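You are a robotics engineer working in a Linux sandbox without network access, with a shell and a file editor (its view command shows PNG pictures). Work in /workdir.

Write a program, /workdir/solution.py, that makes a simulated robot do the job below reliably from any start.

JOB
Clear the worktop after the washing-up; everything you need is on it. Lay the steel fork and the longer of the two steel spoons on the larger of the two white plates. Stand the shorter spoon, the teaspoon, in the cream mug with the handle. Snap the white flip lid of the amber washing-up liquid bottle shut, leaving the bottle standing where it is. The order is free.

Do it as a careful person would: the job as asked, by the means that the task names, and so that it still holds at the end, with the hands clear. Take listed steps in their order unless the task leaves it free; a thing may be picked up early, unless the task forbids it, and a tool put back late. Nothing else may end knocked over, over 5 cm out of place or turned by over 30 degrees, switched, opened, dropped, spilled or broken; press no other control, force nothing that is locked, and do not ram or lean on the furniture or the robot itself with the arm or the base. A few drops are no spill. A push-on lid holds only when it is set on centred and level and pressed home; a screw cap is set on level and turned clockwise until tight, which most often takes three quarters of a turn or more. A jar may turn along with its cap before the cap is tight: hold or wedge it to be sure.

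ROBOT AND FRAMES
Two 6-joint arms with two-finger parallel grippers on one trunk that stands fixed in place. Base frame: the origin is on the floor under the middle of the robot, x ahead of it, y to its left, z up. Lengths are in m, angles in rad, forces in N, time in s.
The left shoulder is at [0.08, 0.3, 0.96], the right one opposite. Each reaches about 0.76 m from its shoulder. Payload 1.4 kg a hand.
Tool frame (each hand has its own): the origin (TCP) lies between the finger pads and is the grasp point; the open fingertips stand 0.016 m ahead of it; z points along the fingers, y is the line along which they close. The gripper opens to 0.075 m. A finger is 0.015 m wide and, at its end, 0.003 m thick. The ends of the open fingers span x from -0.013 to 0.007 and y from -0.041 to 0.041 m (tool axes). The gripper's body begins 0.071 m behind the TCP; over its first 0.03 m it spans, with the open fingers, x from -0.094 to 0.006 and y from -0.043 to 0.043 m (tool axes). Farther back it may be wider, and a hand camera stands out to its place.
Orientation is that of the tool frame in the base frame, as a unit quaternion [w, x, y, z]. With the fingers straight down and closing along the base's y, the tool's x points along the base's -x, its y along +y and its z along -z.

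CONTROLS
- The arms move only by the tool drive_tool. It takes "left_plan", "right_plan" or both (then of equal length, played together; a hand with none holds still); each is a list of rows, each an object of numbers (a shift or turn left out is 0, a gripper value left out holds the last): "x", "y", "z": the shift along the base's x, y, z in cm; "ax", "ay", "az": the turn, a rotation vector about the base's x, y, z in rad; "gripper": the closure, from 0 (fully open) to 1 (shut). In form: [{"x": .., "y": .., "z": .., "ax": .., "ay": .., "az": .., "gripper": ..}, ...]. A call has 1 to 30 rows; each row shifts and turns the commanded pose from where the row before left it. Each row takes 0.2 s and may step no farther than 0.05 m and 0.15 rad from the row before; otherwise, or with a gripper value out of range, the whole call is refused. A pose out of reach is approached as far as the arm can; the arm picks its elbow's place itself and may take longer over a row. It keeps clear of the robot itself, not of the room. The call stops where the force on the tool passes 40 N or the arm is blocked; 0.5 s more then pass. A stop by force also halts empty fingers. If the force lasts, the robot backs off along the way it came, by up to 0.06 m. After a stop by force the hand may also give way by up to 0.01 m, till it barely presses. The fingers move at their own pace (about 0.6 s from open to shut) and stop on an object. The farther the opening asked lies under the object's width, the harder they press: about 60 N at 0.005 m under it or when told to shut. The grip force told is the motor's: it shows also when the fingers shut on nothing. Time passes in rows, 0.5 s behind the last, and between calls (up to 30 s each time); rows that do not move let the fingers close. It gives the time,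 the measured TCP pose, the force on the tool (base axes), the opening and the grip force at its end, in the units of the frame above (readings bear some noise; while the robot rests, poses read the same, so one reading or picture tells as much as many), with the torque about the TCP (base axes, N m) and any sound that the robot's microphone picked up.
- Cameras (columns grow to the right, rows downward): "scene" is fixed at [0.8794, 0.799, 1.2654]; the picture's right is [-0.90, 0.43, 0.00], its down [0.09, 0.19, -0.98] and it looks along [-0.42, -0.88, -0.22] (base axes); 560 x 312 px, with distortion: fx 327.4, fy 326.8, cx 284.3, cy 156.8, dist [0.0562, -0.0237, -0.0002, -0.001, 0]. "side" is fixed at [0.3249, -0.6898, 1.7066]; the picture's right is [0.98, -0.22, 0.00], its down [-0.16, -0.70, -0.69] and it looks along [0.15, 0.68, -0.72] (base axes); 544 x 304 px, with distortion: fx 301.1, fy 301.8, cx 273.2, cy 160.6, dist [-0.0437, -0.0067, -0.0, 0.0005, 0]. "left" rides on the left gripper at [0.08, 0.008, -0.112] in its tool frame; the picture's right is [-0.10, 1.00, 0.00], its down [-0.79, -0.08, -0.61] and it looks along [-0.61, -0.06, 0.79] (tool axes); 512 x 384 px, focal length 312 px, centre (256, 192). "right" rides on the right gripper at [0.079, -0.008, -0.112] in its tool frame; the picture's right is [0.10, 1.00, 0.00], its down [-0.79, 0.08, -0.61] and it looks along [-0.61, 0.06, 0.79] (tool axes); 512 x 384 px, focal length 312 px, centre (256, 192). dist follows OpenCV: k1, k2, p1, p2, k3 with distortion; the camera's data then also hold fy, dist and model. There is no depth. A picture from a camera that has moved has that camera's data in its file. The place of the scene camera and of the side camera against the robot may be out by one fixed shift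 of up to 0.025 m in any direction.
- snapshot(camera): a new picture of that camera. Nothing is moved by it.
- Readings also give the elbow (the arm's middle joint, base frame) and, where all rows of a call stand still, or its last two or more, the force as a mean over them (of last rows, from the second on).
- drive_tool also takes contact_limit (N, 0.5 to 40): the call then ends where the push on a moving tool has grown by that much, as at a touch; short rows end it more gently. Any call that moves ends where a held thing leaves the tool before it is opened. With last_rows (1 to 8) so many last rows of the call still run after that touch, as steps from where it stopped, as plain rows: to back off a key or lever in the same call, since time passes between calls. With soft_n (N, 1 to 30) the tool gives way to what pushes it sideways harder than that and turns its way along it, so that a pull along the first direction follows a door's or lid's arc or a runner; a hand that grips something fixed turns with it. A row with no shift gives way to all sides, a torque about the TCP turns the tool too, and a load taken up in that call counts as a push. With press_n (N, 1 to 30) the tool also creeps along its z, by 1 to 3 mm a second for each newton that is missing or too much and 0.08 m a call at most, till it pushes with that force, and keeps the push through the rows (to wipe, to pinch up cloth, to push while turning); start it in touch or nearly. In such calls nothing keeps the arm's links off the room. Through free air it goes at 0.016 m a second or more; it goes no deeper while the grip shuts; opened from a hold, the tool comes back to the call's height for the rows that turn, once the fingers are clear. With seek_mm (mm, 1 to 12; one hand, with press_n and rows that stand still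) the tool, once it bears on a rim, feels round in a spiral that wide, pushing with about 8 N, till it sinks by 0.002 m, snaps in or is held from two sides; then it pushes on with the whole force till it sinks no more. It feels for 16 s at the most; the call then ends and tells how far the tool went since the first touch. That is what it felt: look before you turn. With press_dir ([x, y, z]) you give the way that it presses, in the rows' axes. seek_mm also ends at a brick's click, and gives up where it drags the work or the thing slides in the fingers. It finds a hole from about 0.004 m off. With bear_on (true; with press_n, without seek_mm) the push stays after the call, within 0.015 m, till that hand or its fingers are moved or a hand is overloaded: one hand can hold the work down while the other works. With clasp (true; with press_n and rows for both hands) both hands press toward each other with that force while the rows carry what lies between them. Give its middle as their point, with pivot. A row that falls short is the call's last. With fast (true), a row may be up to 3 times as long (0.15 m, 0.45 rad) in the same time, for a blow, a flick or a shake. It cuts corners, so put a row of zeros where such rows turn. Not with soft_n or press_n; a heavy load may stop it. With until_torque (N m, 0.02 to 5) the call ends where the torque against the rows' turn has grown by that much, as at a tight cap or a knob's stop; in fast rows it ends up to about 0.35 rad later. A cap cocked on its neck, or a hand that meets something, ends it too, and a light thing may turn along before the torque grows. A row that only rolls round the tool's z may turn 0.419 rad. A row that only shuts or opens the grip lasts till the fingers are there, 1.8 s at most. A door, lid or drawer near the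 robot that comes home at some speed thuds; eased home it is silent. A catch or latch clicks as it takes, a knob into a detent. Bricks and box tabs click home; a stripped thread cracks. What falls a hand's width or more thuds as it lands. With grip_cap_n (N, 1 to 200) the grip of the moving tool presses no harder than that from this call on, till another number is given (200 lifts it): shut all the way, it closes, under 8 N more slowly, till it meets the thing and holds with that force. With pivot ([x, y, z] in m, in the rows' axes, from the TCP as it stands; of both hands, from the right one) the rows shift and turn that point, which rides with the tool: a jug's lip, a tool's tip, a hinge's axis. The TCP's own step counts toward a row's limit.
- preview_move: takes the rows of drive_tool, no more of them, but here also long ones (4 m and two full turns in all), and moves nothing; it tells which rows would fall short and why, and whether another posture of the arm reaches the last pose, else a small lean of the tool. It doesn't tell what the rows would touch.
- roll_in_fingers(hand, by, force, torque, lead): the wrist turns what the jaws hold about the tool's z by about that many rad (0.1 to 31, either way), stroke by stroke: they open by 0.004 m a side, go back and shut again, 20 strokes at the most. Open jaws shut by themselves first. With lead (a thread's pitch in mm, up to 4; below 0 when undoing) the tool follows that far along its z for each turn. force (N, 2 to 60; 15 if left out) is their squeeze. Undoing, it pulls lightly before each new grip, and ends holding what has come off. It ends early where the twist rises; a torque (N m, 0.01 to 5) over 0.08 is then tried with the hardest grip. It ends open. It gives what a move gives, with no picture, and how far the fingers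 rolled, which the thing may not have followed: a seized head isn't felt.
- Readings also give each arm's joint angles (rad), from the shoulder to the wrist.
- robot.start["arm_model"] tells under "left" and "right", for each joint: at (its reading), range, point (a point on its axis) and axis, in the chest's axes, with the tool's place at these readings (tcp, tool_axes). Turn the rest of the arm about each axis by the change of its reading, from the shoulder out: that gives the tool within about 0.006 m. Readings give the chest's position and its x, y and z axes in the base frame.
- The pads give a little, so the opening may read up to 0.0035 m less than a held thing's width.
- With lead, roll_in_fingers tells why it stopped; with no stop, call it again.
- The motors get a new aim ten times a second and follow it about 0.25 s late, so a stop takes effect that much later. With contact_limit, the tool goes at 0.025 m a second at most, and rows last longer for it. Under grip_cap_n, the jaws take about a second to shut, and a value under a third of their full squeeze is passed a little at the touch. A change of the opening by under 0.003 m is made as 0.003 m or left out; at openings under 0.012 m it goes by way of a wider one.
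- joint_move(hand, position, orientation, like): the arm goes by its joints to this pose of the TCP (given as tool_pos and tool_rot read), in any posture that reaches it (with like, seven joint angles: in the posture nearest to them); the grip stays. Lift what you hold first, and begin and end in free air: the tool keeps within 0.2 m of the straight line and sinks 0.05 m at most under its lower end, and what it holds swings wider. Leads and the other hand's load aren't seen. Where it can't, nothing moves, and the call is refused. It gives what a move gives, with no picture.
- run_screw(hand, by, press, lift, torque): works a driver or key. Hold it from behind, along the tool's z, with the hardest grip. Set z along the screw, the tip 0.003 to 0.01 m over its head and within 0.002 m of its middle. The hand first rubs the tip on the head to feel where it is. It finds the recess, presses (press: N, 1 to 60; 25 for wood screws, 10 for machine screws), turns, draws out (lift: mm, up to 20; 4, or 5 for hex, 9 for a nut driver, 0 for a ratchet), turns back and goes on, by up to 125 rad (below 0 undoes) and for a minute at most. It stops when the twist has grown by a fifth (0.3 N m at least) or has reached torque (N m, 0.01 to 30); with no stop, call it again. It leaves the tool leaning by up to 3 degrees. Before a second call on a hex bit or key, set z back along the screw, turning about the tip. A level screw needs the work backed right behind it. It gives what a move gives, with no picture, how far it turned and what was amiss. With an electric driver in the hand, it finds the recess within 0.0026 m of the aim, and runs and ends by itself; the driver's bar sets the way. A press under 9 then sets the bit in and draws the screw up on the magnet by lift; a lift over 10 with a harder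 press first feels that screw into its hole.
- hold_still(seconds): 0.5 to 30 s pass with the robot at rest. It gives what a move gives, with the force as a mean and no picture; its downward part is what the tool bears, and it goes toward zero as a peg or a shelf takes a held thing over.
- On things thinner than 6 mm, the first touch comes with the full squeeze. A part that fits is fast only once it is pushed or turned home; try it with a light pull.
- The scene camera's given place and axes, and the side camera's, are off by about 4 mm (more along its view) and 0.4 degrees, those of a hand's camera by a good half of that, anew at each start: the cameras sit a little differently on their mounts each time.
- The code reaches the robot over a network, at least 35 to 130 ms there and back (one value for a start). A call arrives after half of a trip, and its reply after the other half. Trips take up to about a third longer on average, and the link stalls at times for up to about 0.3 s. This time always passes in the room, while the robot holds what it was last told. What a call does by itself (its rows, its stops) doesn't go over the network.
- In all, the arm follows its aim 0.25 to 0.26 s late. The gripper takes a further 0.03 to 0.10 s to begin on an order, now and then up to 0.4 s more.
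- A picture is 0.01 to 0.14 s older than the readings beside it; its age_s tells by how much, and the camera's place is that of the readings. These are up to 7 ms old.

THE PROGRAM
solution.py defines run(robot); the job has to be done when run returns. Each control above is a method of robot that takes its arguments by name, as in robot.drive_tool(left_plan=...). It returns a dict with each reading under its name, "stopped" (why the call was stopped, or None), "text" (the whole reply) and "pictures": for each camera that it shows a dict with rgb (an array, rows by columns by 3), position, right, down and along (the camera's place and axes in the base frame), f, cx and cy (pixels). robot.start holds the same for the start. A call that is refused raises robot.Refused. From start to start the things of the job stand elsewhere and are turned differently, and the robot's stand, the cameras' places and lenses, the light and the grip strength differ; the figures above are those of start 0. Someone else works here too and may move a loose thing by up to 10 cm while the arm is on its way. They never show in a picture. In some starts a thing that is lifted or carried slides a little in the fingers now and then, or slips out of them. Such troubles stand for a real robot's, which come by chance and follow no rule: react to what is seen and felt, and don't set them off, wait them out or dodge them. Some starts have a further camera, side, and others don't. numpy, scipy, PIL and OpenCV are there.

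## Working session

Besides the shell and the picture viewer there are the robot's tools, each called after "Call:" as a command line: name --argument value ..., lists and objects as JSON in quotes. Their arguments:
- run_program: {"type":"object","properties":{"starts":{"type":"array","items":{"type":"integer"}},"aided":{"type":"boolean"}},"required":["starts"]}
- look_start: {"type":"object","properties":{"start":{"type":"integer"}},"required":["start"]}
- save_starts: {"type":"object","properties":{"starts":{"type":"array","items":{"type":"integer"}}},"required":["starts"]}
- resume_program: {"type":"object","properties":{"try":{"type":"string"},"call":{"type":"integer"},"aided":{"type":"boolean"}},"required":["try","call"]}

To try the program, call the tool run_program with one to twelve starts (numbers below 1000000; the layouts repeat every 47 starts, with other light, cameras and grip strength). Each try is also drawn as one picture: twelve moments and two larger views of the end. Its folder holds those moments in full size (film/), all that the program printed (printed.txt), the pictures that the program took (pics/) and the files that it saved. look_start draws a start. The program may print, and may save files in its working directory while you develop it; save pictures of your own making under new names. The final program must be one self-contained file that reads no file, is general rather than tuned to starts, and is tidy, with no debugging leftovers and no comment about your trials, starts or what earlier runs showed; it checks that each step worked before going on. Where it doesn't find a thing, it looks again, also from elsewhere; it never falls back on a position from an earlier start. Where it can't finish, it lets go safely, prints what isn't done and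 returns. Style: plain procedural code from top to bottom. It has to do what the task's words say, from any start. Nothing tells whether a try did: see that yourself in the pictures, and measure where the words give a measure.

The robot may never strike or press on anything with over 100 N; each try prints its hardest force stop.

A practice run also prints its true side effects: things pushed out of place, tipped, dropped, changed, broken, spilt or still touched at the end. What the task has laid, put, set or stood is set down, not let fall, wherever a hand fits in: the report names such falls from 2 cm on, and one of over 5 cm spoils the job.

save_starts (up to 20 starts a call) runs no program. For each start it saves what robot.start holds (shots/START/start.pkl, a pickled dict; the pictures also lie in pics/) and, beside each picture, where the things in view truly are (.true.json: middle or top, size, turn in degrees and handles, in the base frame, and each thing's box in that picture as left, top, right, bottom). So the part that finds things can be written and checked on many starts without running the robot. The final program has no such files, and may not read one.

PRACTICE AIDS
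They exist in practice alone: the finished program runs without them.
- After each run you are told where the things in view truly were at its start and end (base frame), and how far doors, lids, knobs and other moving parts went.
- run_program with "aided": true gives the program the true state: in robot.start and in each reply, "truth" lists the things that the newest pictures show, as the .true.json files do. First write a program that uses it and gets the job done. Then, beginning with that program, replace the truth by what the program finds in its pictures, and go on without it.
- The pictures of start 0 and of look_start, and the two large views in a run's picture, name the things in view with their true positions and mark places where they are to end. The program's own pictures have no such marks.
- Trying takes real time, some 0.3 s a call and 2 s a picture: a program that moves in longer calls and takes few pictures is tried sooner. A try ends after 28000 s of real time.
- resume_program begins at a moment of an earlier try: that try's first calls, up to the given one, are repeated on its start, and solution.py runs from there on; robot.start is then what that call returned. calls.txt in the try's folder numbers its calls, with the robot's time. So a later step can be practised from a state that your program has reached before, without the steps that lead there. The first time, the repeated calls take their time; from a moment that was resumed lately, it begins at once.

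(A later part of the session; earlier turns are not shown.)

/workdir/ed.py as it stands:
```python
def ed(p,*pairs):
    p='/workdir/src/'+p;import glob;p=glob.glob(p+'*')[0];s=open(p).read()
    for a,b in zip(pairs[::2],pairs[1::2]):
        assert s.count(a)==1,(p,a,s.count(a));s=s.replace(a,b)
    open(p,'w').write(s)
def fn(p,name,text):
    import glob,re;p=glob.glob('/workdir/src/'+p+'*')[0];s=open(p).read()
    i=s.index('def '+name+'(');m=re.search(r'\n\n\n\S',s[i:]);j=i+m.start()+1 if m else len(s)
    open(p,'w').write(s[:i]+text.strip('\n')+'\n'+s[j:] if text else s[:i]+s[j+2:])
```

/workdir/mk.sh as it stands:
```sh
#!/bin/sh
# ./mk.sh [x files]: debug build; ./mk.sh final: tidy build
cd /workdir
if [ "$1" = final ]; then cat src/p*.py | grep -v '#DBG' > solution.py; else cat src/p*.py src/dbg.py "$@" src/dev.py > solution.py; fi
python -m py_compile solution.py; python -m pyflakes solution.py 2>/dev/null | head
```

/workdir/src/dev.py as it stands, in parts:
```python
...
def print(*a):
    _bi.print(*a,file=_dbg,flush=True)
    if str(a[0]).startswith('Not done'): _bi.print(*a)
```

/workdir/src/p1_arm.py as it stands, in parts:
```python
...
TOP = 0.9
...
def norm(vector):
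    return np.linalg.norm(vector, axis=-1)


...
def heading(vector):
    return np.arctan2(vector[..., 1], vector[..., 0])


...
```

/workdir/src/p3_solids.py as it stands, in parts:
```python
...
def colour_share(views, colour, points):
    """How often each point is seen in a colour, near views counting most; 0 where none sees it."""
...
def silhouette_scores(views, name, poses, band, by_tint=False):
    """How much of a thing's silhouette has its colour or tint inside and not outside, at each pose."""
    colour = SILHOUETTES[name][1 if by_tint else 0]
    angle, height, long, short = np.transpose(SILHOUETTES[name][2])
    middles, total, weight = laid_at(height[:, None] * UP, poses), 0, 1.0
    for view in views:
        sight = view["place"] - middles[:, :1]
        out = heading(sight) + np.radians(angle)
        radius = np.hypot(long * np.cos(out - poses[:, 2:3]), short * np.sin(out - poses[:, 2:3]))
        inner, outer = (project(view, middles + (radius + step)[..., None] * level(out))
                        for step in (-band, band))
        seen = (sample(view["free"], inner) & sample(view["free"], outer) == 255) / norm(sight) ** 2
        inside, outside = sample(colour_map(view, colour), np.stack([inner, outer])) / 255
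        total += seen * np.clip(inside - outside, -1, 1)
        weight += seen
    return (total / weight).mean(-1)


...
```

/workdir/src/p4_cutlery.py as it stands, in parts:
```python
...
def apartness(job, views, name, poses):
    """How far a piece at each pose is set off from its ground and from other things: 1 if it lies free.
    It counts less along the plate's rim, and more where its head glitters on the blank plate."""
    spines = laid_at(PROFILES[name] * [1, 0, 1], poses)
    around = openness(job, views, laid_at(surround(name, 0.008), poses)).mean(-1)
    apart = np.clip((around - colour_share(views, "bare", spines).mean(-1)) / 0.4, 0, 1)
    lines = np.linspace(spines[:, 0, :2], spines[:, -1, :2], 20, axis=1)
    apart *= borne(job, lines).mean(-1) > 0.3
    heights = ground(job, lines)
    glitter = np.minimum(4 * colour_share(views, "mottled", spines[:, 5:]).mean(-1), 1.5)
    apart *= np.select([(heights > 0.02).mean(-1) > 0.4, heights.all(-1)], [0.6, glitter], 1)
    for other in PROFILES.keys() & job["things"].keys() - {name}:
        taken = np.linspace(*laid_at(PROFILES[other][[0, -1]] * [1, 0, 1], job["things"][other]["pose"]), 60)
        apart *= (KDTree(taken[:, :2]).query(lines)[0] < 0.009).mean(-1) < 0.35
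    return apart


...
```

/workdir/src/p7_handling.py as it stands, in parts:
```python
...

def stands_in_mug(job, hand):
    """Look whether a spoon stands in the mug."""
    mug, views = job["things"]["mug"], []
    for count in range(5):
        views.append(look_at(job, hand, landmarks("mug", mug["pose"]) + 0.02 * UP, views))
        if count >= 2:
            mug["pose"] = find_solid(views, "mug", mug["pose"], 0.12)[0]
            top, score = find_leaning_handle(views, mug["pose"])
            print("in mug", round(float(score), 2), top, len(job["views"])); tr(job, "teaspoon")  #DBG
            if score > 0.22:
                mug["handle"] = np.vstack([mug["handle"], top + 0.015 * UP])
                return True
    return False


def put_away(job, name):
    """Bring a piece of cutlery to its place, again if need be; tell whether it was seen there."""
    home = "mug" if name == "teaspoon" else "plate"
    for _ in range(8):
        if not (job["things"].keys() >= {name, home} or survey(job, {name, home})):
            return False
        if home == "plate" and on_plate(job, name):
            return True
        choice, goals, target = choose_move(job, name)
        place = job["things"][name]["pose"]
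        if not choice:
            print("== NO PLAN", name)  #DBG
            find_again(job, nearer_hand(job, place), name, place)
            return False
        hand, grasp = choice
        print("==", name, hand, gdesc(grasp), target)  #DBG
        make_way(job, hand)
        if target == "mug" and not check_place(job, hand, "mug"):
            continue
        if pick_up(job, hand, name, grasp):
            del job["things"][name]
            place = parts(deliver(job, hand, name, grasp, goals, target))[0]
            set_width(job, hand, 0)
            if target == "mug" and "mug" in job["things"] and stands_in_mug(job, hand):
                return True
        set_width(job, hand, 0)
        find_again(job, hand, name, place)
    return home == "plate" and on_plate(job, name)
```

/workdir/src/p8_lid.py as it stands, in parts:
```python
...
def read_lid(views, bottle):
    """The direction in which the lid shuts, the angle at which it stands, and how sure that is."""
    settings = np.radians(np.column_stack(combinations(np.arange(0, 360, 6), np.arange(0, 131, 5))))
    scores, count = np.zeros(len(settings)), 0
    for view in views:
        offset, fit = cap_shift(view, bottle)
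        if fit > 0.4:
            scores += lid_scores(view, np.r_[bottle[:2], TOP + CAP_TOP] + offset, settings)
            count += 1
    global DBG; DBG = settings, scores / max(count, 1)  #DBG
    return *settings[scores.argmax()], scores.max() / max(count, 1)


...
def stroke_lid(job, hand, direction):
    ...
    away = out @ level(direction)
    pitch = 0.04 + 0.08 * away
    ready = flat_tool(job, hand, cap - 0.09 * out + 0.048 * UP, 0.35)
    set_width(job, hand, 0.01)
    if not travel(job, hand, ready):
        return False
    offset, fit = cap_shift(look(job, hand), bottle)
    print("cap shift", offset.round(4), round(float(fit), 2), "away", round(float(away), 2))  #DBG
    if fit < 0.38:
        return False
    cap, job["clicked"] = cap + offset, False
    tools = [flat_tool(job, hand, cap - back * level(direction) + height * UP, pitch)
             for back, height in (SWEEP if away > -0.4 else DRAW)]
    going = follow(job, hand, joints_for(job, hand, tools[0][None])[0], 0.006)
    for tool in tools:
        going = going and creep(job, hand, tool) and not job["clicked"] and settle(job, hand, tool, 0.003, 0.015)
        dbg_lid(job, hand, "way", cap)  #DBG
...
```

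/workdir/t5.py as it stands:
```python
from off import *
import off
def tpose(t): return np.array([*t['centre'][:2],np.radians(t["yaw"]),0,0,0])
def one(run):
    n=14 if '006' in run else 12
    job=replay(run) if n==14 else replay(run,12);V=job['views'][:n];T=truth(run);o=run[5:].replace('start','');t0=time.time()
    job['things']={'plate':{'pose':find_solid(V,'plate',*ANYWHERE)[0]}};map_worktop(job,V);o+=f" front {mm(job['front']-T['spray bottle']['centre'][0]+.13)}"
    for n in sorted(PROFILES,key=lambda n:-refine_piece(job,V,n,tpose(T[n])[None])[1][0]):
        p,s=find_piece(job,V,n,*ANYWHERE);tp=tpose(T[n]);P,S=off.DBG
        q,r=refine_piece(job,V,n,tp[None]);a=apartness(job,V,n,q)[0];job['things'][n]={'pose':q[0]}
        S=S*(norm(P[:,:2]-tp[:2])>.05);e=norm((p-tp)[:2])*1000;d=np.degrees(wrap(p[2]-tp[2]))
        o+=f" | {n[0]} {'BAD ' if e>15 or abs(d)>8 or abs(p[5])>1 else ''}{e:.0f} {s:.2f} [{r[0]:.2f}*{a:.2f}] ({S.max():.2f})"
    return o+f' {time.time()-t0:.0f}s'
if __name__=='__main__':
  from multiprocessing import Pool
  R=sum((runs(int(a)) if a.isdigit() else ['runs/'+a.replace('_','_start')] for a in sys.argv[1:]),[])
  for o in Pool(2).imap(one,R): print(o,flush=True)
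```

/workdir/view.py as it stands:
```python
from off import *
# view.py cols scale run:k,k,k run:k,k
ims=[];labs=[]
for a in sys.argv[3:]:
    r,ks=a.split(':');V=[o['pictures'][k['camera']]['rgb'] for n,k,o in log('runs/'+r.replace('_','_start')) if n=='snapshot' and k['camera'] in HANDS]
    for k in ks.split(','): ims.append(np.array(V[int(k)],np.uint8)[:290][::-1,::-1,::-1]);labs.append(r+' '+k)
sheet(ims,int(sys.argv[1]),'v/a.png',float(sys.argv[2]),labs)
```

```bash
cd /workdir && python - <<'E'
from ed import *
ed('p4','''    glitter = np.minimum(4 * colour_share(views, "mottled", spines[:, 5:]).mean(-1), 1.5)
''','''    across_well = (heights < 0.0065).mean(-1) > 0.47
    glitter = np.minimum(4 * colour_share(views, "mottled", spines[:, 5:]).mean(-1), 1 + 0.5 * across_well)
''')
E
export OMP_NUM_THREADS=1 OPENBLAS_NUM_THREADS=1; python t28.py & (./mk.sh; python dry.py 0 10); wait
```

```text
0 fo l B t20 b-9 s-14 p; sp l B t20 b-4 s-11 p; te r H t30 b0 s-32 m;
10 fo l B t10 b-9 s-15 p; sp l B t-10 b0 s-13 p; te r H t10 b-15 s-13 N; te r B t-10 b9 s-17 m;
[0.57, 0.48, 0.48, 0.41, 0.46, 0.51, 0.54, 0.5, 0.54]
empty fork ([0.46, -0.09, -0.87], 0.39, 0.45)
empty spoon ([0.46, -0.09, 2.43], 0.27, 0.47)
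empty fork ([0.62, 0.09, -0.63], 0.26, 0.44)
empty spoon ([0.67, 0.09, 4.65], 0.34, 1.0)
([0.56, 0.06, 3.37], 0.68, 0.6)
([0.56, 0.06, 3.34], 0.58, 0.55)
[ 0.542  0.083  3.925  0.014 -0.06  -0.06 ]
([0.56, 0.05, 3.42], 0.71, 0.97)
([0.56, 0.06, 3.5], 0.46, 0.72)
([0.56, 0.06, 3.51], 0.47, 0.79)
([0.57, 0.06, 3.31], 0.48, 0.54)
fork with spoon only
([0.56, 0.07, 3.3], 0.35, 0.44)
([0.54, 0.08, 3.93], 0.69, 0.39)
```

Call:
run_program --starts '[0,1,3,5,7,8,10,70]' --aided true

```text
start 0: the program ran to its end; ended at 408 s after 240 calls; force stops 0; side effects: none; picture: runs/013_start0/film.png
truly, at the start (base frame, m): fork middle [0.525, 0.301, 0.911], turned -90.0 degrees; dinner plate middle [0.5, 0.067, 0.912], turned -90.0 degrees; spoon middle [0.49, 0.33, 0.909], turned -90.0 degrees; teaspoon middle [0.449, -0.167, 0.907], turned -21.0 degrees; mug top [0.502, -0.396, 0.907], turned -96.0 degrees; flip lid of the washing-up liquid middle [0.694, 0.012, 1.113], turned to 70.0 degrees (shut 0.0, open 150.0); mug middle [0.5, -0.414, 0.947], turned -96.0 degrees; spray bottle middle [0.5, 0.503, 1.035], turned -90.0 degrees; top drawer unit drawer middle [0.675, 0.29, 0.777], slid to 0.0 (shut 0.0, open 0.665); middle cupboard drawer middle [0.675, -0.27, 0.777], slid to 0.0 (shut 0.0, open 0.665); spray bottle trigger middle [0.5, 0.539, 1.125], turned to -0.0 degrees (shut 0.0, open 20.0); side plate middle [0.71, 0.455, 0.91], turned -90.0 degrees; sponge middle [0.71, 0.14, 0.916]; second drawer unit drawer middle [0.675, 0.29, 0.633], slid to 0.0 (shut 0.0, open 0.665)
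truly, at the end (base frame, m): fork middle [0.516, 0.055, 0.922], turned -136.0 degrees; dinner plate middle [0.5, 0.067, 0.912], turned -90.0 degrees; spoon middle [0.488, 0.097, 0.921], turned -132.0 degrees; teaspoon middle [0.506, -0.413, 0.969], turned 111.0 degrees; mug top [0.502, -0.396, 0.907], turned -96.0 degrees; flip lid of the washing-up liquid middle [0.703, 0.001, 1.101], turned to -0.0 degrees (shut 0.0, open 150.0); spray bottle middle [0.5, 0.503, 1.035], turned -90.0 degrees; mug middle [0.5, -0.414, 0.947], turned -96.0 degrees; spray bottle trigger middle [0.5, 0.539, 1.125], turned to -0.0 degrees (shut 0.0, open 20.0)
truly, parts that move: flip lid of the washing-up liquid turns from 0 (shut) to 150 (open) degrees: 70 at the start, -0 to 70 on the way, -0 at the end; top drawer unit drawer slides from 0 (shut) to 665 (open) mm: 0 at the start, 0 to 0 on the way, 0 at the end; middle cupboard drawer slides from 0 (shut) to 665 (open) mm: 0 at the start, 0 to 0 on the way, 0 at the end; spray bottle trigger turns from 0 (shut) to 20 (open) degrees: -0 at the start, -0 to -0 on the way, -0 at the end; second drawer unit drawer slides from 0 (shut) to 665 (open) mm: 0 at the start, 0 to 0 on the way, 0 at the end; tank lid turns from 0 (shut) to 160 (open) degrees: 141.2 at the start, 141.2 to 141.2 on the way, 141.2 at the end

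start 1: the program ran to its end; ended at 364 s after 218 calls; force stops 0; side effects: none; picture: runs/013_start1/film.png
truly, at the start (base frame, m): fork middle [0.525, 0.251, 0.911], turned -90.0 degrees; dinner plate middle [0.5, 0.017, 0.912], turned -90.0 degrees; spoon middle [0.425, 0.271, 0.909], turned -89.0 degrees; teaspoon middle [0.423, -0.242, 0.907], turned -62.0 degrees; mug top [0.58, -0.36, 0.907], turned -111.0 degrees; flip lid of the washing-up liquid middle [0.741, -0.091, 1.113], turned to 70.0 degrees (shut 0.0, open 150.0); spray bottle middle [0.5, 0.453, 1.035], turned -90.0 degrees; mug middle [0.574, -0.377, 0.947], turned -111.0 degrees; spray bottle trigger middle [0.5, 0.489, 1.125], turned to -0.0 degrees (shut 0.0, open 20.0); middle cupboard drawer middle [0.675, -0.32, 0.777], slid to 0.0 (shut 0.0, open 0.665); top drawer unit drawer middle [0.675, 0.24, 0.777], slid to 0.0 (shut 0.0, open 0.665); side plate middle [0.71, 0.405, 0.91], turned -90.0 degrees
truly, at the end (base frame, m): fork middle [0.524, 0.019, 0.923], turned -90.0 degrees; dinner plate middle [0.5, 0.017, 0.912], turned -90.0 degrees; spoon middle [0.47, 0.019, 0.924], turned -90.0 degrees; teaspoon middle [0.594, -0.342, 0.971], turned -148.0 degrees; mug top [0.58, -0.36, 0.907], turned -111.0 degrees; flip lid of the washing-up liquid middle [0.75, -0.079, 1.101], turned to -0.0 degrees (shut 0.0, open 150.0); spray bottle middle [0.5, 0.453, 1.035], turned -90.0 degrees; spray bottle trigger middle [0.5, 0.489, 1.125], turned to -0.0 degrees (shut 0.0, open 20.0); mug middle [0.574, -0.377, 0.947], turned -111.0 degrees
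truly, parts that move: flip lid of the washing-up liquid turns from 0 (shut) to 150 (open) degrees: 70 at the start, -0 to 70 on the way, -0 at the end; spray bottle trigger turns from 0 (shut) to 20 (open) degrees: -0 at the start, -0 to -0 on the way, -0 at the end; middle cupboard drawer slides from 0 (shut) to 665 (open) mm: 0 at the start, 0 to 0 on the way, 0 at the end; top drawer unit drawer slides from 0 (shut) to 665 (open) mm: 0 at the start, 0 to 0 on the way, 0 at the end; tank lid turns from 0 (shut) to 160 (open) degrees: 141.2 at the start, 141.2 to 141.2 on the way, 141.2 at the end

start 3: the program ran to its end; ended at 365 s after 216 calls; force stops 0; side effects: none; picture: runs/013_start3/film.png
truly, at the start (base frame, m): fork middle [0.562, 0.116, 0.911], turned -86.0 degrees; dinner plate middle [0.5, -0.133, 0.912], turned -90.0 degrees; spoon middle [0.42, 0.124, 0.909], turned 94.0 degrees; teaspoon middle [0.452, -0.324, 0.907], turned 163.0 degrees; mug top [0.483, -0.443, 0.907], turned -56.0 degrees; flip lid of the washing-up liquid middle [0.714, -0.183, 1.113], turned to 70.0 degrees (shut 0.0, open 150.0); spray bottle middle [0.5, 0.303, 1.035], turned -90.0 degrees; mug middle [0.493, -0.458, 0.947], turned -56.0 degrees; spray bottle trigger middle [0.5, 0.339, 1.125], turned to -0.0 degrees (shut 0.0, open 20.0); side plate middle [0.71, 0.255, 0.91], turned -90.0 degrees; middle cupboard drawer middle [0.675, -0.47, 0.777], slid to 0.0 (shut 0.0, open 0.665); top drawer unit drawer middle [0.675, 0.09, 0.777], slid to 0.0 (shut 0.0, open 0.665); washing-up liquid middle [0.716, -0.197, 0.997], turned 9.0 degrees
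truly, at the end (base frame, m): fork middle [0.473, -0.105, 0.923], turned -118.0 degrees; dinner plate middle [0.5, -0.133, 0.912], turned -90.0 degrees; spoon middle [0.514, -0.149, 0.921], turned 66.0 degrees; teaspoon middle [0.491, -0.459, 0.969], turned 134.0 degrees; mug top [0.483, -0.443, 0.907], turned -56.0 degrees; flip lid of the washing-up liquid middle [0.716, -0.198, 1.101], turned to -0.0 degrees (shut 0.0, open 150.0); mug middle [0.493, -0.458, 0.947], turned -56.0 degrees; spray bottle trigger middle [0.5, 0.339, 1.125], turned to -0.0 degrees (shut 0.0, open 20.0); spray bottle middle [0.5, 0.303, 1.035], turned -90.0 degrees
truly, parts that move: flip lid of the washing-up liquid turns from 0 (shut) to 150 (open) degrees: 70 at the start, -0 to 70 on the way, -0 at the end; spray bottle trigger turns from 0 (shut) to 20 (open) degrees: -0 at the start, -0 to -0 on the way, -0 at the end; middle cupboard drawer slides from 0 (shut) to 665 (open) mm: 0 at the start, 0 to 0 on the way, 0 at the end; top drawer unit drawer slides from 0 (shut) to 665 (open) mm: 0 at the start, 0 to 0 on the way, 0 at the end; second drawer unit drawer slides from 0 (shut) to 665 (open) mm: 0 at the start, 0 to 0 on the way, 0 at the end

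start 5: the program ran to its end; ended at 503 s after 260 calls; force stops 0; side effects: none; picture: runs/013_start5/film.png
truly, at the start (base frame, m): fork middle [0.569, 0.24, 0.911], turned -97.0 degrees; dinner plate middle [0.5, -0.033, 0.912], turned -90.0 degrees; spoon middle [0.397, 0.283, 0.909], turned -79.0 degrees; teaspoon middle [0.547, -0.253, 0.907], turned -98.0 degrees; mug top [0.535, -0.509, 0.907], turned -42.0 degrees; flip lid of the washing-up liquid middle [0.706, -0.079, 1.113], turned to 70.0 degrees (shut 0.0, open 150.0); spray bottle middle [0.5, 0.403, 1.035], turned -90.0 degrees; mug middle [0.548, -0.521, 0.947], turned -42.0 degrees; middle cupboard drawer middle [0.675, -0.37, 0.777], slid to 0.0 (shut 0.0, open 0.665); top drawer unit drawer middle [0.675, 0.19, 0.777], slid to 0.0 (shut 0.0, open 0.665); side plate middle [0.71, 0.355, 0.91], turned -90.0 degrees
truly, at the end (base frame, m): fork middle [0.542, 0.317, 0.911], turned -92.0 degrees; dinner plate middle [0.5, -0.033, 0.912], turned -90.0 degrees; spoon middle [0.482, -0.042, 0.924], turned -71.0 degrees; teaspoon middle [0.54, -0.523, 0.967], turned 114.0 degrees; mug top [0.535, -0.509, 0.907], turned -42.0 degrees; flip lid of the washing-up liquid middle [0.709, -0.094, 1.101], turned to -0.0 degrees (shut 0.0, open 150.0); spray bottle middle [0.5, 0.403, 1.035], turned -90.0 degrees; mug middle [0.548, -0.521, 0.947], turned -42.0 degrees
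truly, parts that move: flip lid of the washing-up liquid turns from 0 (shut) to 150 (open) degrees: 70 at the start, -0 to 70 on the way, -0 at the end; middle cupboard drawer slides from 0 (shut) to 665 (open) mm: 0 at the start, 0 to 0 on the way, 0 at the end; top drawer unit drawer slides from 0 (shut) to 665 (open) mm: 0 at the start, 0 to 0 on the way, 0 at the end; spray bottle trigger turns from 0 (shut) to 20 (open) degrees: -0 at the start, -0 to -0 on the way, -0 at the end; tank lid turns from 0 (shut) to 160 (open) degrees: 141.2 at the start, 141.2 to 141.2 on the way, 141.2 at the end
Not done: fork on the plate

start 7: the program ran to its end; ended at 368 s after 217 calls; force stops 0; side effects: none; picture: runs/013_start7/film.png
truly, at the start (base frame, m): fork middle [0.418, 0.325, 0.911], turned 90.0 degrees; dinner plate middle [0.471, 0.012, 0.912], turned -179.0 degrees; spoon middle [0.49, 0.28, 0.909], turned -90.0 degrees; teaspoon middle [0.441, -0.203, 0.907], turned 129.0 degrees; mug top [0.537, -0.401, 0.907], turned 127.0 degrees; flip lid of the washing-up liquid middle [0.687, -0.041, 1.113], turned to 70.0 degrees (shut 0.0, open 150.0); mug middle [0.526, -0.387, 0.947], turned 127.0 degrees; spray bottle middle [0.5, 0.453, 1.035], turned -90.0 degrees; spray bottle trigger middle [0.5, 0.489, 1.125], turned to -0.0 degrees (shut 0.0, open 20.0); middle cupboard drawer middle [0.675, -0.32, 0.777], slid to 0.0 (shut 0.0, open 0.665); side plate middle [0.71, 0.405, 0.91], turned -90.0 degrees
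truly, at the end (base frame, m): fork middle [0.472, -0.005, 0.923], turned 0.0 degrees; dinner plate middle [0.471, 0.012, 0.912], turned -179.0 degrees; spoon middle [0.494, 0.042, 0.922], turned 177.0 degrees; teaspoon middle [0.547, -0.413, 0.967], turned 130.0 degrees; mug top [0.537, -0.401, 0.907], turned 127.0 degrees; flip lid of the washing-up liquid middle [0.7, -0.049, 1.101], turned to -0.0 degrees (shut 0.0, open 150.0); spray bottle middle [0.5, 0.453, 1.035], turned -90.0 degrees; spray bottle trigger middle [0.5, 0.489, 1.125], turned to -0.0 degrees (shut 0.0, open 20.0); mug middle [0.526, -0.387, 0.947], turned 127.0 degrees
truly, parts that move: flip lid of the washing-up liquid turns from 0 (shut) to 150 (open) degrees: 70 at the start, -0 to 70 on the way, -0 at the end; spray bottle trigger turns from 0 (shut) to 20 (open) degrees: -0 at the start, -0 to -0 on the way, -0 at the end; middle cupboard drawer slides from 0 (shut) to 665 (open) mm: 0 at the start, 0 to 0 on the way, 0 at the end; top drawer unit drawer slides from 0 (shut) to 665 (open) mm: 0 at the start, 0 to 0 on the way, 0 at the end; tank lid turns from 0 (shut) to 160 (open) degrees: 141.2 at the start, 141.2 to 141.2 on the way, 141.2 at the end

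start 8: the program ran to its end; ended at 393 s after 238 calls; force stops 0; side effects: none; picture: runs/013_start8/film.png
truly, at the start (base frame, m): fork middle [0.565, 0.283, 0.911], turned 88.0 degrees; dinner plate middle [0.5, 0.017, 0.912], turned -90.0 degrees; spoon middle [0.49, 0.28, 0.909], turned -90.0 degrees; teaspoon middle [0.423, -0.218, 0.907], turned 96.0 degrees; mug top [0.49, -0.43, 0.907], turned 147.0 degrees; flip lid of the washing-up liquid middle [0.762, -0.086, 1.113], turned to 70.0 degrees (shut 0.0, open 150.0); mug middle [0.475, -0.42, 0.947], turned 147.0 degrees; spray bottle middle [0.5, 0.453, 1.035], turned -90.0 degrees; spray bottle trigger middle [0.5, 0.489, 1.125], turned to -0.0 degrees (shut 0.0, open 20.0); middle cupboard drawer middle [0.675, -0.32, 0.777], slid to 0.0 (shut 0.0, open 0.665); top drawer unit drawer middle [0.675, 0.24, 0.777], slid to 0.0 (shut 0.0, open 0.665); side plate middle [0.71, 0.405, 0.91], turned -90.0 degrees; second drawer unit drawer middle [0.675, 0.24, 0.633], slid to 0.0 (shut 0.0, open 0.665)
truly, at the end (base frame, m): fork middle [0.506, -0.005, 0.923], turned 15.0 degrees; dinner plate middle [0.5, 0.017, 0.912], turned -90.0 degrees; spoon middle [0.504, 0.048, 0.921], turned -163.0 degrees; teaspoon middle [0.499, -0.444, 0.968], turned 117.0 degrees; mug top [0.49, -0.43, 0.907], turned 148.0 degrees; flip lid of the washing-up liquid middle [0.761, -0.102, 1.101], turned to -0.0 degrees (shut 0.0, open 150.0); spray bottle middle [0.5, 0.453, 1.035], turned -90.0 degrees; mug middle [0.475, -0.42, 0.947], turned 148.0 degrees; spray bottle trigger middle [0.5, 0.489, 1.125], turned to -0.0 degrees (shut 0.0, open 20.0)
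truly, parts that move: flip lid of the washing-up liquid turns from 0 (shut) to 150 (open) degrees: 70 at the start, -0 to 70 on the way, -0 at the end; spray bottle trigger turns from 0 (shut) to 20 (open) degrees: -0 at the start, -0 to -0 on the way, -0 at the end; middle cupboard drawer slides from 0 (shut) to 665 (open) mm: 0 at the start, 0 to 0 on the way, 0 at the end; top drawer unit drawer slides from 0 (shut) to 665 (open) mm: 0 at the start, 0 to 0 on the way, 0 at the end; second drawer unit drawer slides from 0 (shut) to 665 (open) mm: 0 at the start, 0 to 0 on the way, 0 at the end; tank lid turns from 0 (shut) to 160 (open) degrees: 141.2 at the start, 141.2 to 141.2 on the way, 141.2 at the end

start 10: the program ran to its end; ended at 436 s after 244 calls; force stops 0; side effects: none; picture: runs/013_start10/film.png
truly, at the start (base frame, m): fork middle [0.525, 0.351, 0.911], turned -90.0 degrees; dinner plate middle [0.476, 0.101, 0.912], turned 180.0 degrees; spoon middle [0.404, 0.47, 0.909], turned 100.0 degrees; teaspoon middle [0.544, -0.121, 0.907], turned 58.0 degrees; mug top [0.43, -0.29, 0.907], turned 147.0 degrees; flip lid of the washing-up liquid middle [0.725, 0.043, 1.113], turned to 70.0 degrees (shut 0.0, open 150.0); mug middle [0.415, -0.28, 0.947], turned 147.0 degrees; spray bottle middle [0.5, 0.553, 1.035], turned -90.0 degrees; spray bottle trigger middle [0.5, 0.589, 1.125], turned to -0.0 degrees (shut 0.0, open 20.0); side plate middle [0.71, 0.505, 0.91], turned -90.0 degrees; middle cupboard drawer middle [0.675, -0.22, 0.777], slid to 0.0 (shut 0.0, open 0.665)
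truly, at the end (base frame, m): fork middle [0.493, 0.091, 0.922], turned -135.0 degrees; dinner plate middle [0.476, 0.101, 0.912], turned 180.0 degrees; spoon middle [0.449, 0.111, 0.921], turned 39.0 degrees; teaspoon middle [0.441, -0.273, 0.97], turned -119.0 degrees; mug top [0.43, -0.29, 0.907], turned 147.0 degrees; flip lid of the washing-up liquid middle [0.712, 0.051, 1.101], turned to -0.0 degrees (shut 0.0, open 150.0); mug middle [0.415, -0.28, 0.947], turned 147.0 degrees; spray bottle middle [0.5, 0.553, 1.035], turned -90.0 degrees; spray bottle trigger middle [0.5, 0.589, 1.125], turned to -0.0 degrees (shut 0.0, open 20.0)
truly, parts that move: flip lid of the washing-up liquid turns from 0 (shut) to 150 (open) degrees: 70 at the start, -0 to 70.7 on the way, -0 at the end; spray bottle trigger turns from 0 (shut) to 20 (open) degrees: -0 at the start, -0 to -0 on the way, -0 at the end; middle cupboard drawer slides from 0 (shut) to 665 (open) mm: 0 at the start, 0 to 0 on the way, 0 at the end; top drawer unit drawer slides from 0 (shut) to 665 (open) mm: 0 at the start, 0 to 0 on the way, 0 at the end; second drawer unit drawer slides from 0 (shut) to 665 (open) mm: 0 at the start, 0 to 0 on the way, 0 at the end

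start 70: the program ran to its end; ended at 577 s after 347 calls; force stops 0; side effects: none; picture: runs/013_start70/film.png
truly, at the start (base frame, m): fork middle [0.662, 0.439, 0.911], turned -5.0 degrees; dinner plate middle [0.529, 0.181, 0.912], turned 171.0 degrees; spoon middle [0.444, 0.495, 0.909], turned -108.0 degrees; teaspoon middle [0.614, -0.054, 0.908], turned -178.0 degrees; mug top [0.55, -0.22, 0.907], turned 115.0 degrees; flip lid of the washing-up liquid middle [0.757, 0.144, 1.113], turned to 70.0 degrees (shut 0.0, open 150.0); mug middle [0.542, -0.204, 0.947], turned 115.0 degrees; spray bottle middle [0.55, 0.653, 1.035], turned -90.0 degrees
truly, at the end (base frame, m): fork middle [0.544, 0.197, 0.923], turned -44.0 degrees; dinner plate middle [0.529, 0.181, 0.912], turned 171.0 degrees; spoon middle [0.519, 0.159, 0.921], turned 135.0 degrees; teaspoon middle [0.564, -0.204, 0.971], turned -132.0 degrees; mug top [0.55, -0.22, 0.907], turned 115.0 degrees; flip lid of the washing-up liquid middle [0.764, 0.158, 1.101], turned to -0.0 degrees (shut 0.0, open 150.0); mug middle [0.542, -0.204, 0.947], turned 115.0 degrees; spray bottle middle [0.55, 0.653, 1.035], turned -90.0 degrees; spray bottle trigger middle [0.55, 0.689, 1.125], turned to -0.0 degrees (shut 0.0, open 20.0)
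truly, parts that move: flip lid of the washing-up liquid turns from 0 (shut) to 150 (open) degrees: 70 at the start, -0 to 70 on the way, -0 at the end; spray bottle trigger turns from 0 (shut) to 20 (open) degrees: -0 at the start, -0 to -0 on the way, -0 at the end; middle cupboard drawer slides from 0 (shut) to 665 (open) mm: 0 at the start, 0 to 0 on the way, 0 at the end; tank lid turns from 0 (shut) to 160 (open) degrees: 141.2 at the start, 141.2 to 141.2 on the way, 141.2 at the end; top drawer unit drawer slides from 0 (shut) to 665 (open) mm: 0 at the start, 0 to 0 on the way, 0 at the end
```

```bash
cd /workdir && cat > anom.py <<'E'
# anom.py RUN: only the unusual lines of each dbg.txt
import sys,glob,re
for f in sorted(sum((glob.glob(f'runs/{int(a):03d}_start*/dbg.txt') for a in sys.argv[1:]),[])):
    print('##',f[5:-8]);seen=set();last=None
    for l in open(f):
        l=re.sub(' +',' ',l.strip());w=l.split();show=False
        if not w: continue
        if w[0]=='==': show=w[1] in seen or w[-1]=='None' or w[1]=='NO';seen.add(w[1]);last=None if show else l
        elif w[0]=='confirm':
            s,c=float(w[-3]),float(w[-1]);d=[int(x) for x in re.search(r'\[(.*?)\]',l)[1].split()];show=s>=.15 and c<.4 and not(s==1 and w[1] in('fork','spoon') and 'teaspoon' in seen) or max(map(abs,d[:2]))>7 and w[1]!='bottle'
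        elif w[0]=='note':
            p=[float(x) for x in re.search(r'\[(.*?)\]',l)[1].split()];sc=float(l.split(']')[1].split()[0]);m=re.search(r'truth \[(.*?)\]',l)
            show=sc<(.5 if 'oo' in w[1] or w[1]=='fork' else .33) or abs(p[5])>1
            if m and w[1] in('fork','spoon','teaspoon'): t=eval(m[1]);show|=abs(t[0]-p[0])+abs(t[1]-p[1])>.015
        elif w[0]=='inhand':
            d=[int(x) for x in re.search(r'\[(.*?)\]',l)[1].split()];show=abs(d[0])>7 or abs(d[1])>6 or abs(d[2]-8)>9 or w[-2]!='None' and abs(float(w[-1])-float(w[-2]))>20
        elif w[0]=='in': show=float(w[2])<.35
        elif w[0]=='cap': show=float(w[-3])<.47
        elif w[0]=='lid': show=int(w[-1])>25 or float(w[-2])<.28
        elif w[0]=='!!call': show='None click' not in l
        elif w[0] in('MISSED','Not','Traceback'): show=True
        elif w[0] in('hover','near','down','lifted','over','low','end'):
            d=[int(x) for x in re.search(r'\[(.*?)\]',l)[1].split()];F=[float(x) for x in re.search(r'F \[(.*?)\]',l)[1].split()];show=max(map(abs,d))>12 or max(map(abs,F))>14
        if show:
            if last: print(last);last=None
            print(' ',l[:140])
E
python anom.py 13
```

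```text
## 013_start0
== fork left B t20 b-4 s-14 plate
  confirm fork v21 [2 0 0] seen 0.75 score 0.01
  == fork left B t10 b-15 s-15 plate
  !!call 109 stopped in row 6 (left hand): the held thing left the tool; the commanded pose is now the measured one None
  over c109 tipz 62 err [ 45 163 17] [-0. -0.3 29.2] F [-1. 1. 0.] w 0.0 44.8
  inhand [-72 1 -51] 0 0.0
  == fork left B t10 b-15 s-15 plate
## 013_start1
== spoon left H t20 b4 s-9 plate
  confirm spoon v29 [0 0 0] seen 0.57 score 0.02
  MISSED c130 tipz 18 err [-2 8 18] [ 0.3 0.2 -0. ] F [-3. -0. 1.] w 0.0264 0.0
  == spoon left H t30 b0 s-10 plate
== teaspoon right B t-10 b0 s-17 mug
  confirm mug v44 [ 2 -1 0] seen 0.6 score 0.32
## 013_start10
== fork left H t-10 b4 s-11 plate
  confirm plate v24 [0 0 0] seen 0.17 score 0.33
  == teaspoon right H t20 b0 s-15 None
  == teaspoon right B t-10 b0 s-17 mug
  !!call 194 stopped in row 7 (right hand): the held thing left the tool; the commanded pose is now the measured one None
  MISSED c194 tipz 38 err [ 0 -1 38] [-0.3 -0.4 0. ] F [-0. 0. 0.] w 0.0 36.5
  == teaspoon right B t-10 b0 s-17 mug
## 013_start3
== teaspoon right B t10 b-4 s-28 mug
  in mug 0.33 [ 0.503 -0.483 1.018] 43
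## 013_start5
  cap shift [ 0.001 -0.002 -0.003] 0.36 away -0.1
  cap shift [ 0.001 -0.003 -0.004] 0.36 away -0.1
  lid [282. 70.] 0.41 26
  cap shift [ 0.001 -0.003 -0.004] 0.38 away -0.1
  lid [282. 70.] 0.38 31
  cap shift [ 0.001 -0.003 -0.004] 0.38 away -0.1
  lid [342. 5.] 0.49 36
== fork left B t30 b-15 s-13 plate
  confirm fork v37 [0 0 0] seen 0.82 score 0.01
  MISSED c149 tipz 18 err [ -5 -10 18] [-0.2 -0.4 -0.1] F [ 1. -1. 1.] w 0.0263 0.0
  == NO PLAN fork
== spoon left H t30 b4 s-10 plate
  inhand [5 0 1] 22 1.0
  inhand [4 1 1] 23 2.0
  == NO PLAN fork
  == NO PLAN fork
  Not done: fork on the plate
## 013_start7
== spoon left B t10 b-4 s20 plate
  confirm spoon v29 [0 1 0] seen 0.96 score -0.01
  MISSED c128 tipz 21 err [-1 -3 21] [ 0.1 -0.1 0.1] F [-2. -0. -2.] w 0.0264 0.1
  == spoon left B t20 b-15 s-11 plate
  inhand [-1 -5 5] 73 3.0
## 013_start70
== fork left H t40 b0 s-15 plate
  confirm fork v22 [ 9 -1 31] seen 0.63 score 0.68
  == teaspoon right B t40 b15 s-12 None
  inhand [5 4 7] 76 0.0
  inhand [5 4 5] 77 0.0
  inhand [5 4 6] 77 0.0
  == teaspoon right B t10 b-9 s-28 mug
  confirm mug v44 [0 0 0] seen 0.56 score 0.28
  confirm mug v47 [0 0 0] seen 0.56 score 0.21
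  confirm mug v50 [0 0 0] seen 0.56 score 0.2
  confirm mug v53 [0 0 0] seen 0.56 score 0.22
  in mug 0.2 [ 0.515 -0.185 1.017] 57
  in mug 0.2 [ 0.509 -0.192 1.017] 58
  in mug 0.15 [ 0.509 -0.192 1.017] 59
  == teaspoon right B t10 b-9 s-28 mug
  confirm mug v66 [ 1 -1 0] seen 0.56 score 0.39
## 013_start8
  lid [294. 5.] 0.46 26
```

```bash
cd /workdir && python view.py 3 0.7 013_70:47,54,55 013_1:44 013_5:16 013_3:40
```

```text
(no output)
```

View /workdir/v/a.png

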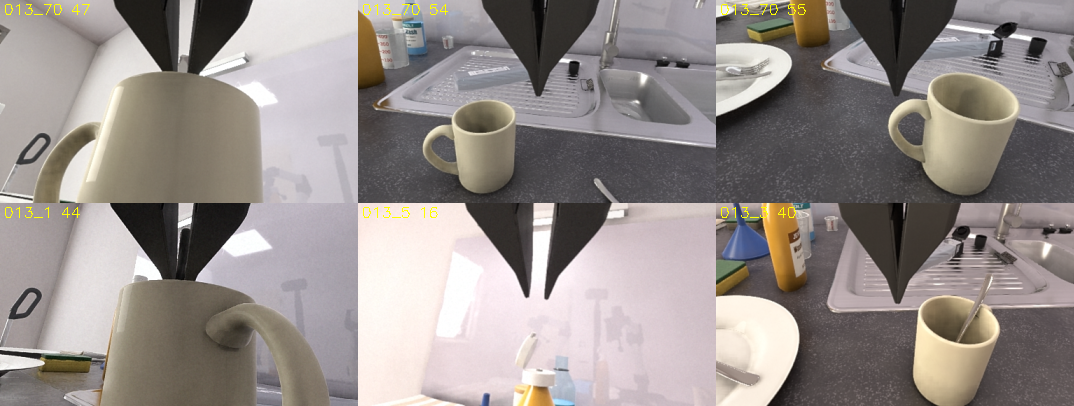

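```bash
cd /workdir && python - <<'E'
from ed import *
ed('p3','''        out = heading(sight) + np.radians(angle)
''','''        from_below = (TOP + height > view["place"][2]) & (angle > 90)
        out = heading(sight) + np.radians(np.where(from_below, 180 - angle, angle))
''')
ed('p8','if fit < 0.38:','if fit < 0.27:','if fit > 0.4:','if fit > 0.33:')
ed('p7','''            if target == "mug" and "mug" in job["things"] and stands_in_mug(job, hand):
''','''            if home == "mug" and stands_in_mug(job, hand, place):
''','''def stands_in_mug(job, hand):
    """Look whether a spoon stands in the mug."""
    mug, views = job["things"]["mug"], []
''','''def stands_in_mug(job, hand, place):
    """Look whether a spoon that was let go at a place stands in the mug."""
    mug, views = job["things"].get("mug"), []
    if not mug or norm(place[:2] - mug["pose"][:2]) > 0.07:
        return False
''')
import glob,re
for f in sorted(glob.glob('runs/0[01][91-9]_*/dbg.txt')):
    for blk in open(f).read().split('\n== ')[1:]:
        h=re.findall(r'w (\S+) \S+\n\s+inhand \[(.*?)\] (\S+) (\S+)',blk)
        if len(h)>1:
            d=[[int(x) for x in a[1].split()]+[float(a[2])-float(a[3])] for a in h]
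            ch=[max(abs(q[i]-d[0][i]) for q in d) for i in range(4)]
            if ch[0]>2 or ch[2]>4 or ch[3]>9: print(f[5:-8],blk.split('\n')[0],[(a[0],q) for a,q in zip(h,d)][:3])
E
```

```text
009_start2 fork left B t20 b-8 s-14 plate [('0.007', [-4, 2, 10, 0.0]), ('0.007', [-3, -1, 6, 5.0]), ('0.007', [-3, -1, 7, 3.0])]
009_start2 teaspoon right B t10 b0 s-28 mug [('0.007', [-3, -3, 9, 178.0]), ('0.007', [-2, -5, 10, 42.0]), ('0.007', [-2, -6, 10, 42.0])]
009_start4 fork left B t20 b-8 s-14 plate [('0.0066', [-4, -3, 9, 1.0]), ('0.0069', [-5, -2, 8, 1.0]), ('0.0069', [-7, -1, 7, 3.0])]
009_start4 teaspoon right B t30 b8 s-24 None [('0.0063', [1, 1, 3, 10.0]), ('0.0063', [-2, 1, 4, 10.0]), ('0.0063', [0, 1, 4, 10.0])]
009_start4 teaspoon right B t-10 b8 s-32 mug [('0.0066', [1, 1, 7, 11.0]), ('0.0066', [1, 3, 8, 1.0]), ('0.0066', [1, 2, 8, 1.0])]
011_start23 fork left H t40 b0 s-15 plate [('0.0065', [-6, 1, 5, 1.0]), ('0.0065', [-2, 0, 4, 1.0]), ('0.0065', [-2, -2, 5, 1.0])]
011_start4 teaspoon right B t30 b9 s-12 None [('0.0054', [0, 3, 4, 2.0]), ('0.0054', [-3, 0, 5, 2.0]), ('0.0054', [-1, 1, 6, 2.0])]
012_start1 spoon left H t30 b9 s-10 plate [('0.0068', [2, 1, 6, 10.0]), ('0.0068', [-1, 3, 5, 12.0]), ('0.0068', [-2, 1, 1, 13.0])]
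012_start3 fork left B t-10 b-15 s1 plate [('0.0061', [-3, 1, 5, 0.0]), ('0.0061', [-5, -7, -1, 1.0]), ('0.0019', [-3, 1, 6, 71.0])]
012_start6 fork left H t40 b0 s-15 plate [('0.0067', [0, 1, 6, 1.0]), ('0.0067', [5, 2, 2, 1.0]), ('0.0067', [3, 1, 4, 1.0])]
012_start6 fork left H t40 b0 s-15 plate [('0.0067', [-1, 0, 6, 0.0]), ('0.0067', [3, 3, 2, 0.0]), ('0.0067', [3, 3, 3, 0.0])]
012_start6 fork left H t40 b0 s-15 plate [('0.0067', [-1, 0, 5, 0.0]), ('0.0067', [2, 3, 2, 0.0]), ('0.0067', [2, 2, 3, 0.0])]
012_start6 fork left H t40 b0 s-15 plate [('0.0064', [-4, 0, 6, 1.0]), ('0.0064', [-1, 3, 2, 0.0]), ('0.0064', [-2, 3, 3, 0.0])]
012_start6 spoon left B t30 b-9 s-10 plate [('0.007', [-3, -1, 4, 20.0]), ('0.0067', [-4, -2, 2, 24.0]), ('0.0067', [-5, -1, 2, 26.0])]
012_start6 spoon left B t30 b4 s-10 plate [('0.0073', [-3, 1, 5, 4.0]), ('0.0073', [-2, -3, 3, 5.0]), ('0.0073', [-4, -2, 3, 5.0])]
012_start6 spoon left B t30 b0 s6 plate [('0.0064', [1, 1, 2, 12.0]), ('0.0064', [-2, -2, 4, 12.0]), ('0.0062', [0, -1, 1, 16.0])]
012_start6 spoon left B t30 b0 s6 plate [('0.0062', [0, 2, 5, 17.0]), ('0.0062', [-2, -1, 5, 17.0]), ('0.0062', [0, 1, 3, 17.0])]
012_start6 fork left H t40 b0 s-15 plate [('0.0062', [-9, 0, 5, 1.0]), ('0.0062', [-6, 4, 4, 1.0]), ('0.0062', [-7, 4, 4, 1.0])]
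012_start6 fork left H t40 b0 s-15 plate [('0.0062', [-6, 0, 5, 0.0]), ('0.0062', [-3, 4, 3, 0.0]), ('0.0062', [-4, 4, 3, 1.0])]
012_start7 spoon left B t10 b-4 s20 plate [('0.0053', [1, 0, 9, 30.0]), ('0.0053', [-1, -2, 9, 30.0]), ('0.0022', [0, 2, 12, 93.0])]
013_start0 fork left B t10 b-15 s-15 plate [('0.0068', [-2, 0, 6, 1.0]), ('0.0', [-72, 1, -51, 0.0])]
013_start1 spoon left H t30 b0 s-10 plate [('0.0067', [2, 0, 6, -1.0]), ('0.0067', [-1, 2, 3, 2.0]), ('0.0067', [-1, 2, 4, 1.0])]
013_start10 fork left H t-10 b4 s-11 plate [('0.0068', [-2, -4, 10, 1.0]), ('0.0068', [-4, -3, 8, 1.0]), ('0.0068', [-5, -3, 9, 0.0])]
013_start3 fork left B t-10 b-15 s1 plate [('0.0061', [0, 1, 5, 0.0]), ('0.0061', [-3, -5, 1, 1.0]), ('0.0061', [0, 0, 4, 3.0])]
013_start7 spoon left B t20 b-15 s-11 plate [('0.0074', [0, -2, 2, 3.0]), ('0.0071', [0, -3, 0, 5.0]), ('0.0015', [-1, -5, 5, 70.0])]
013_start7 teaspoon right B t0 b4 s-23 mug [('0.0065', [2, 0, 7, 1.0]), ('0.0065', [1, 0, 11, 0.0]), ('0.0065', [-2, 2, 8, 0.0])]
```

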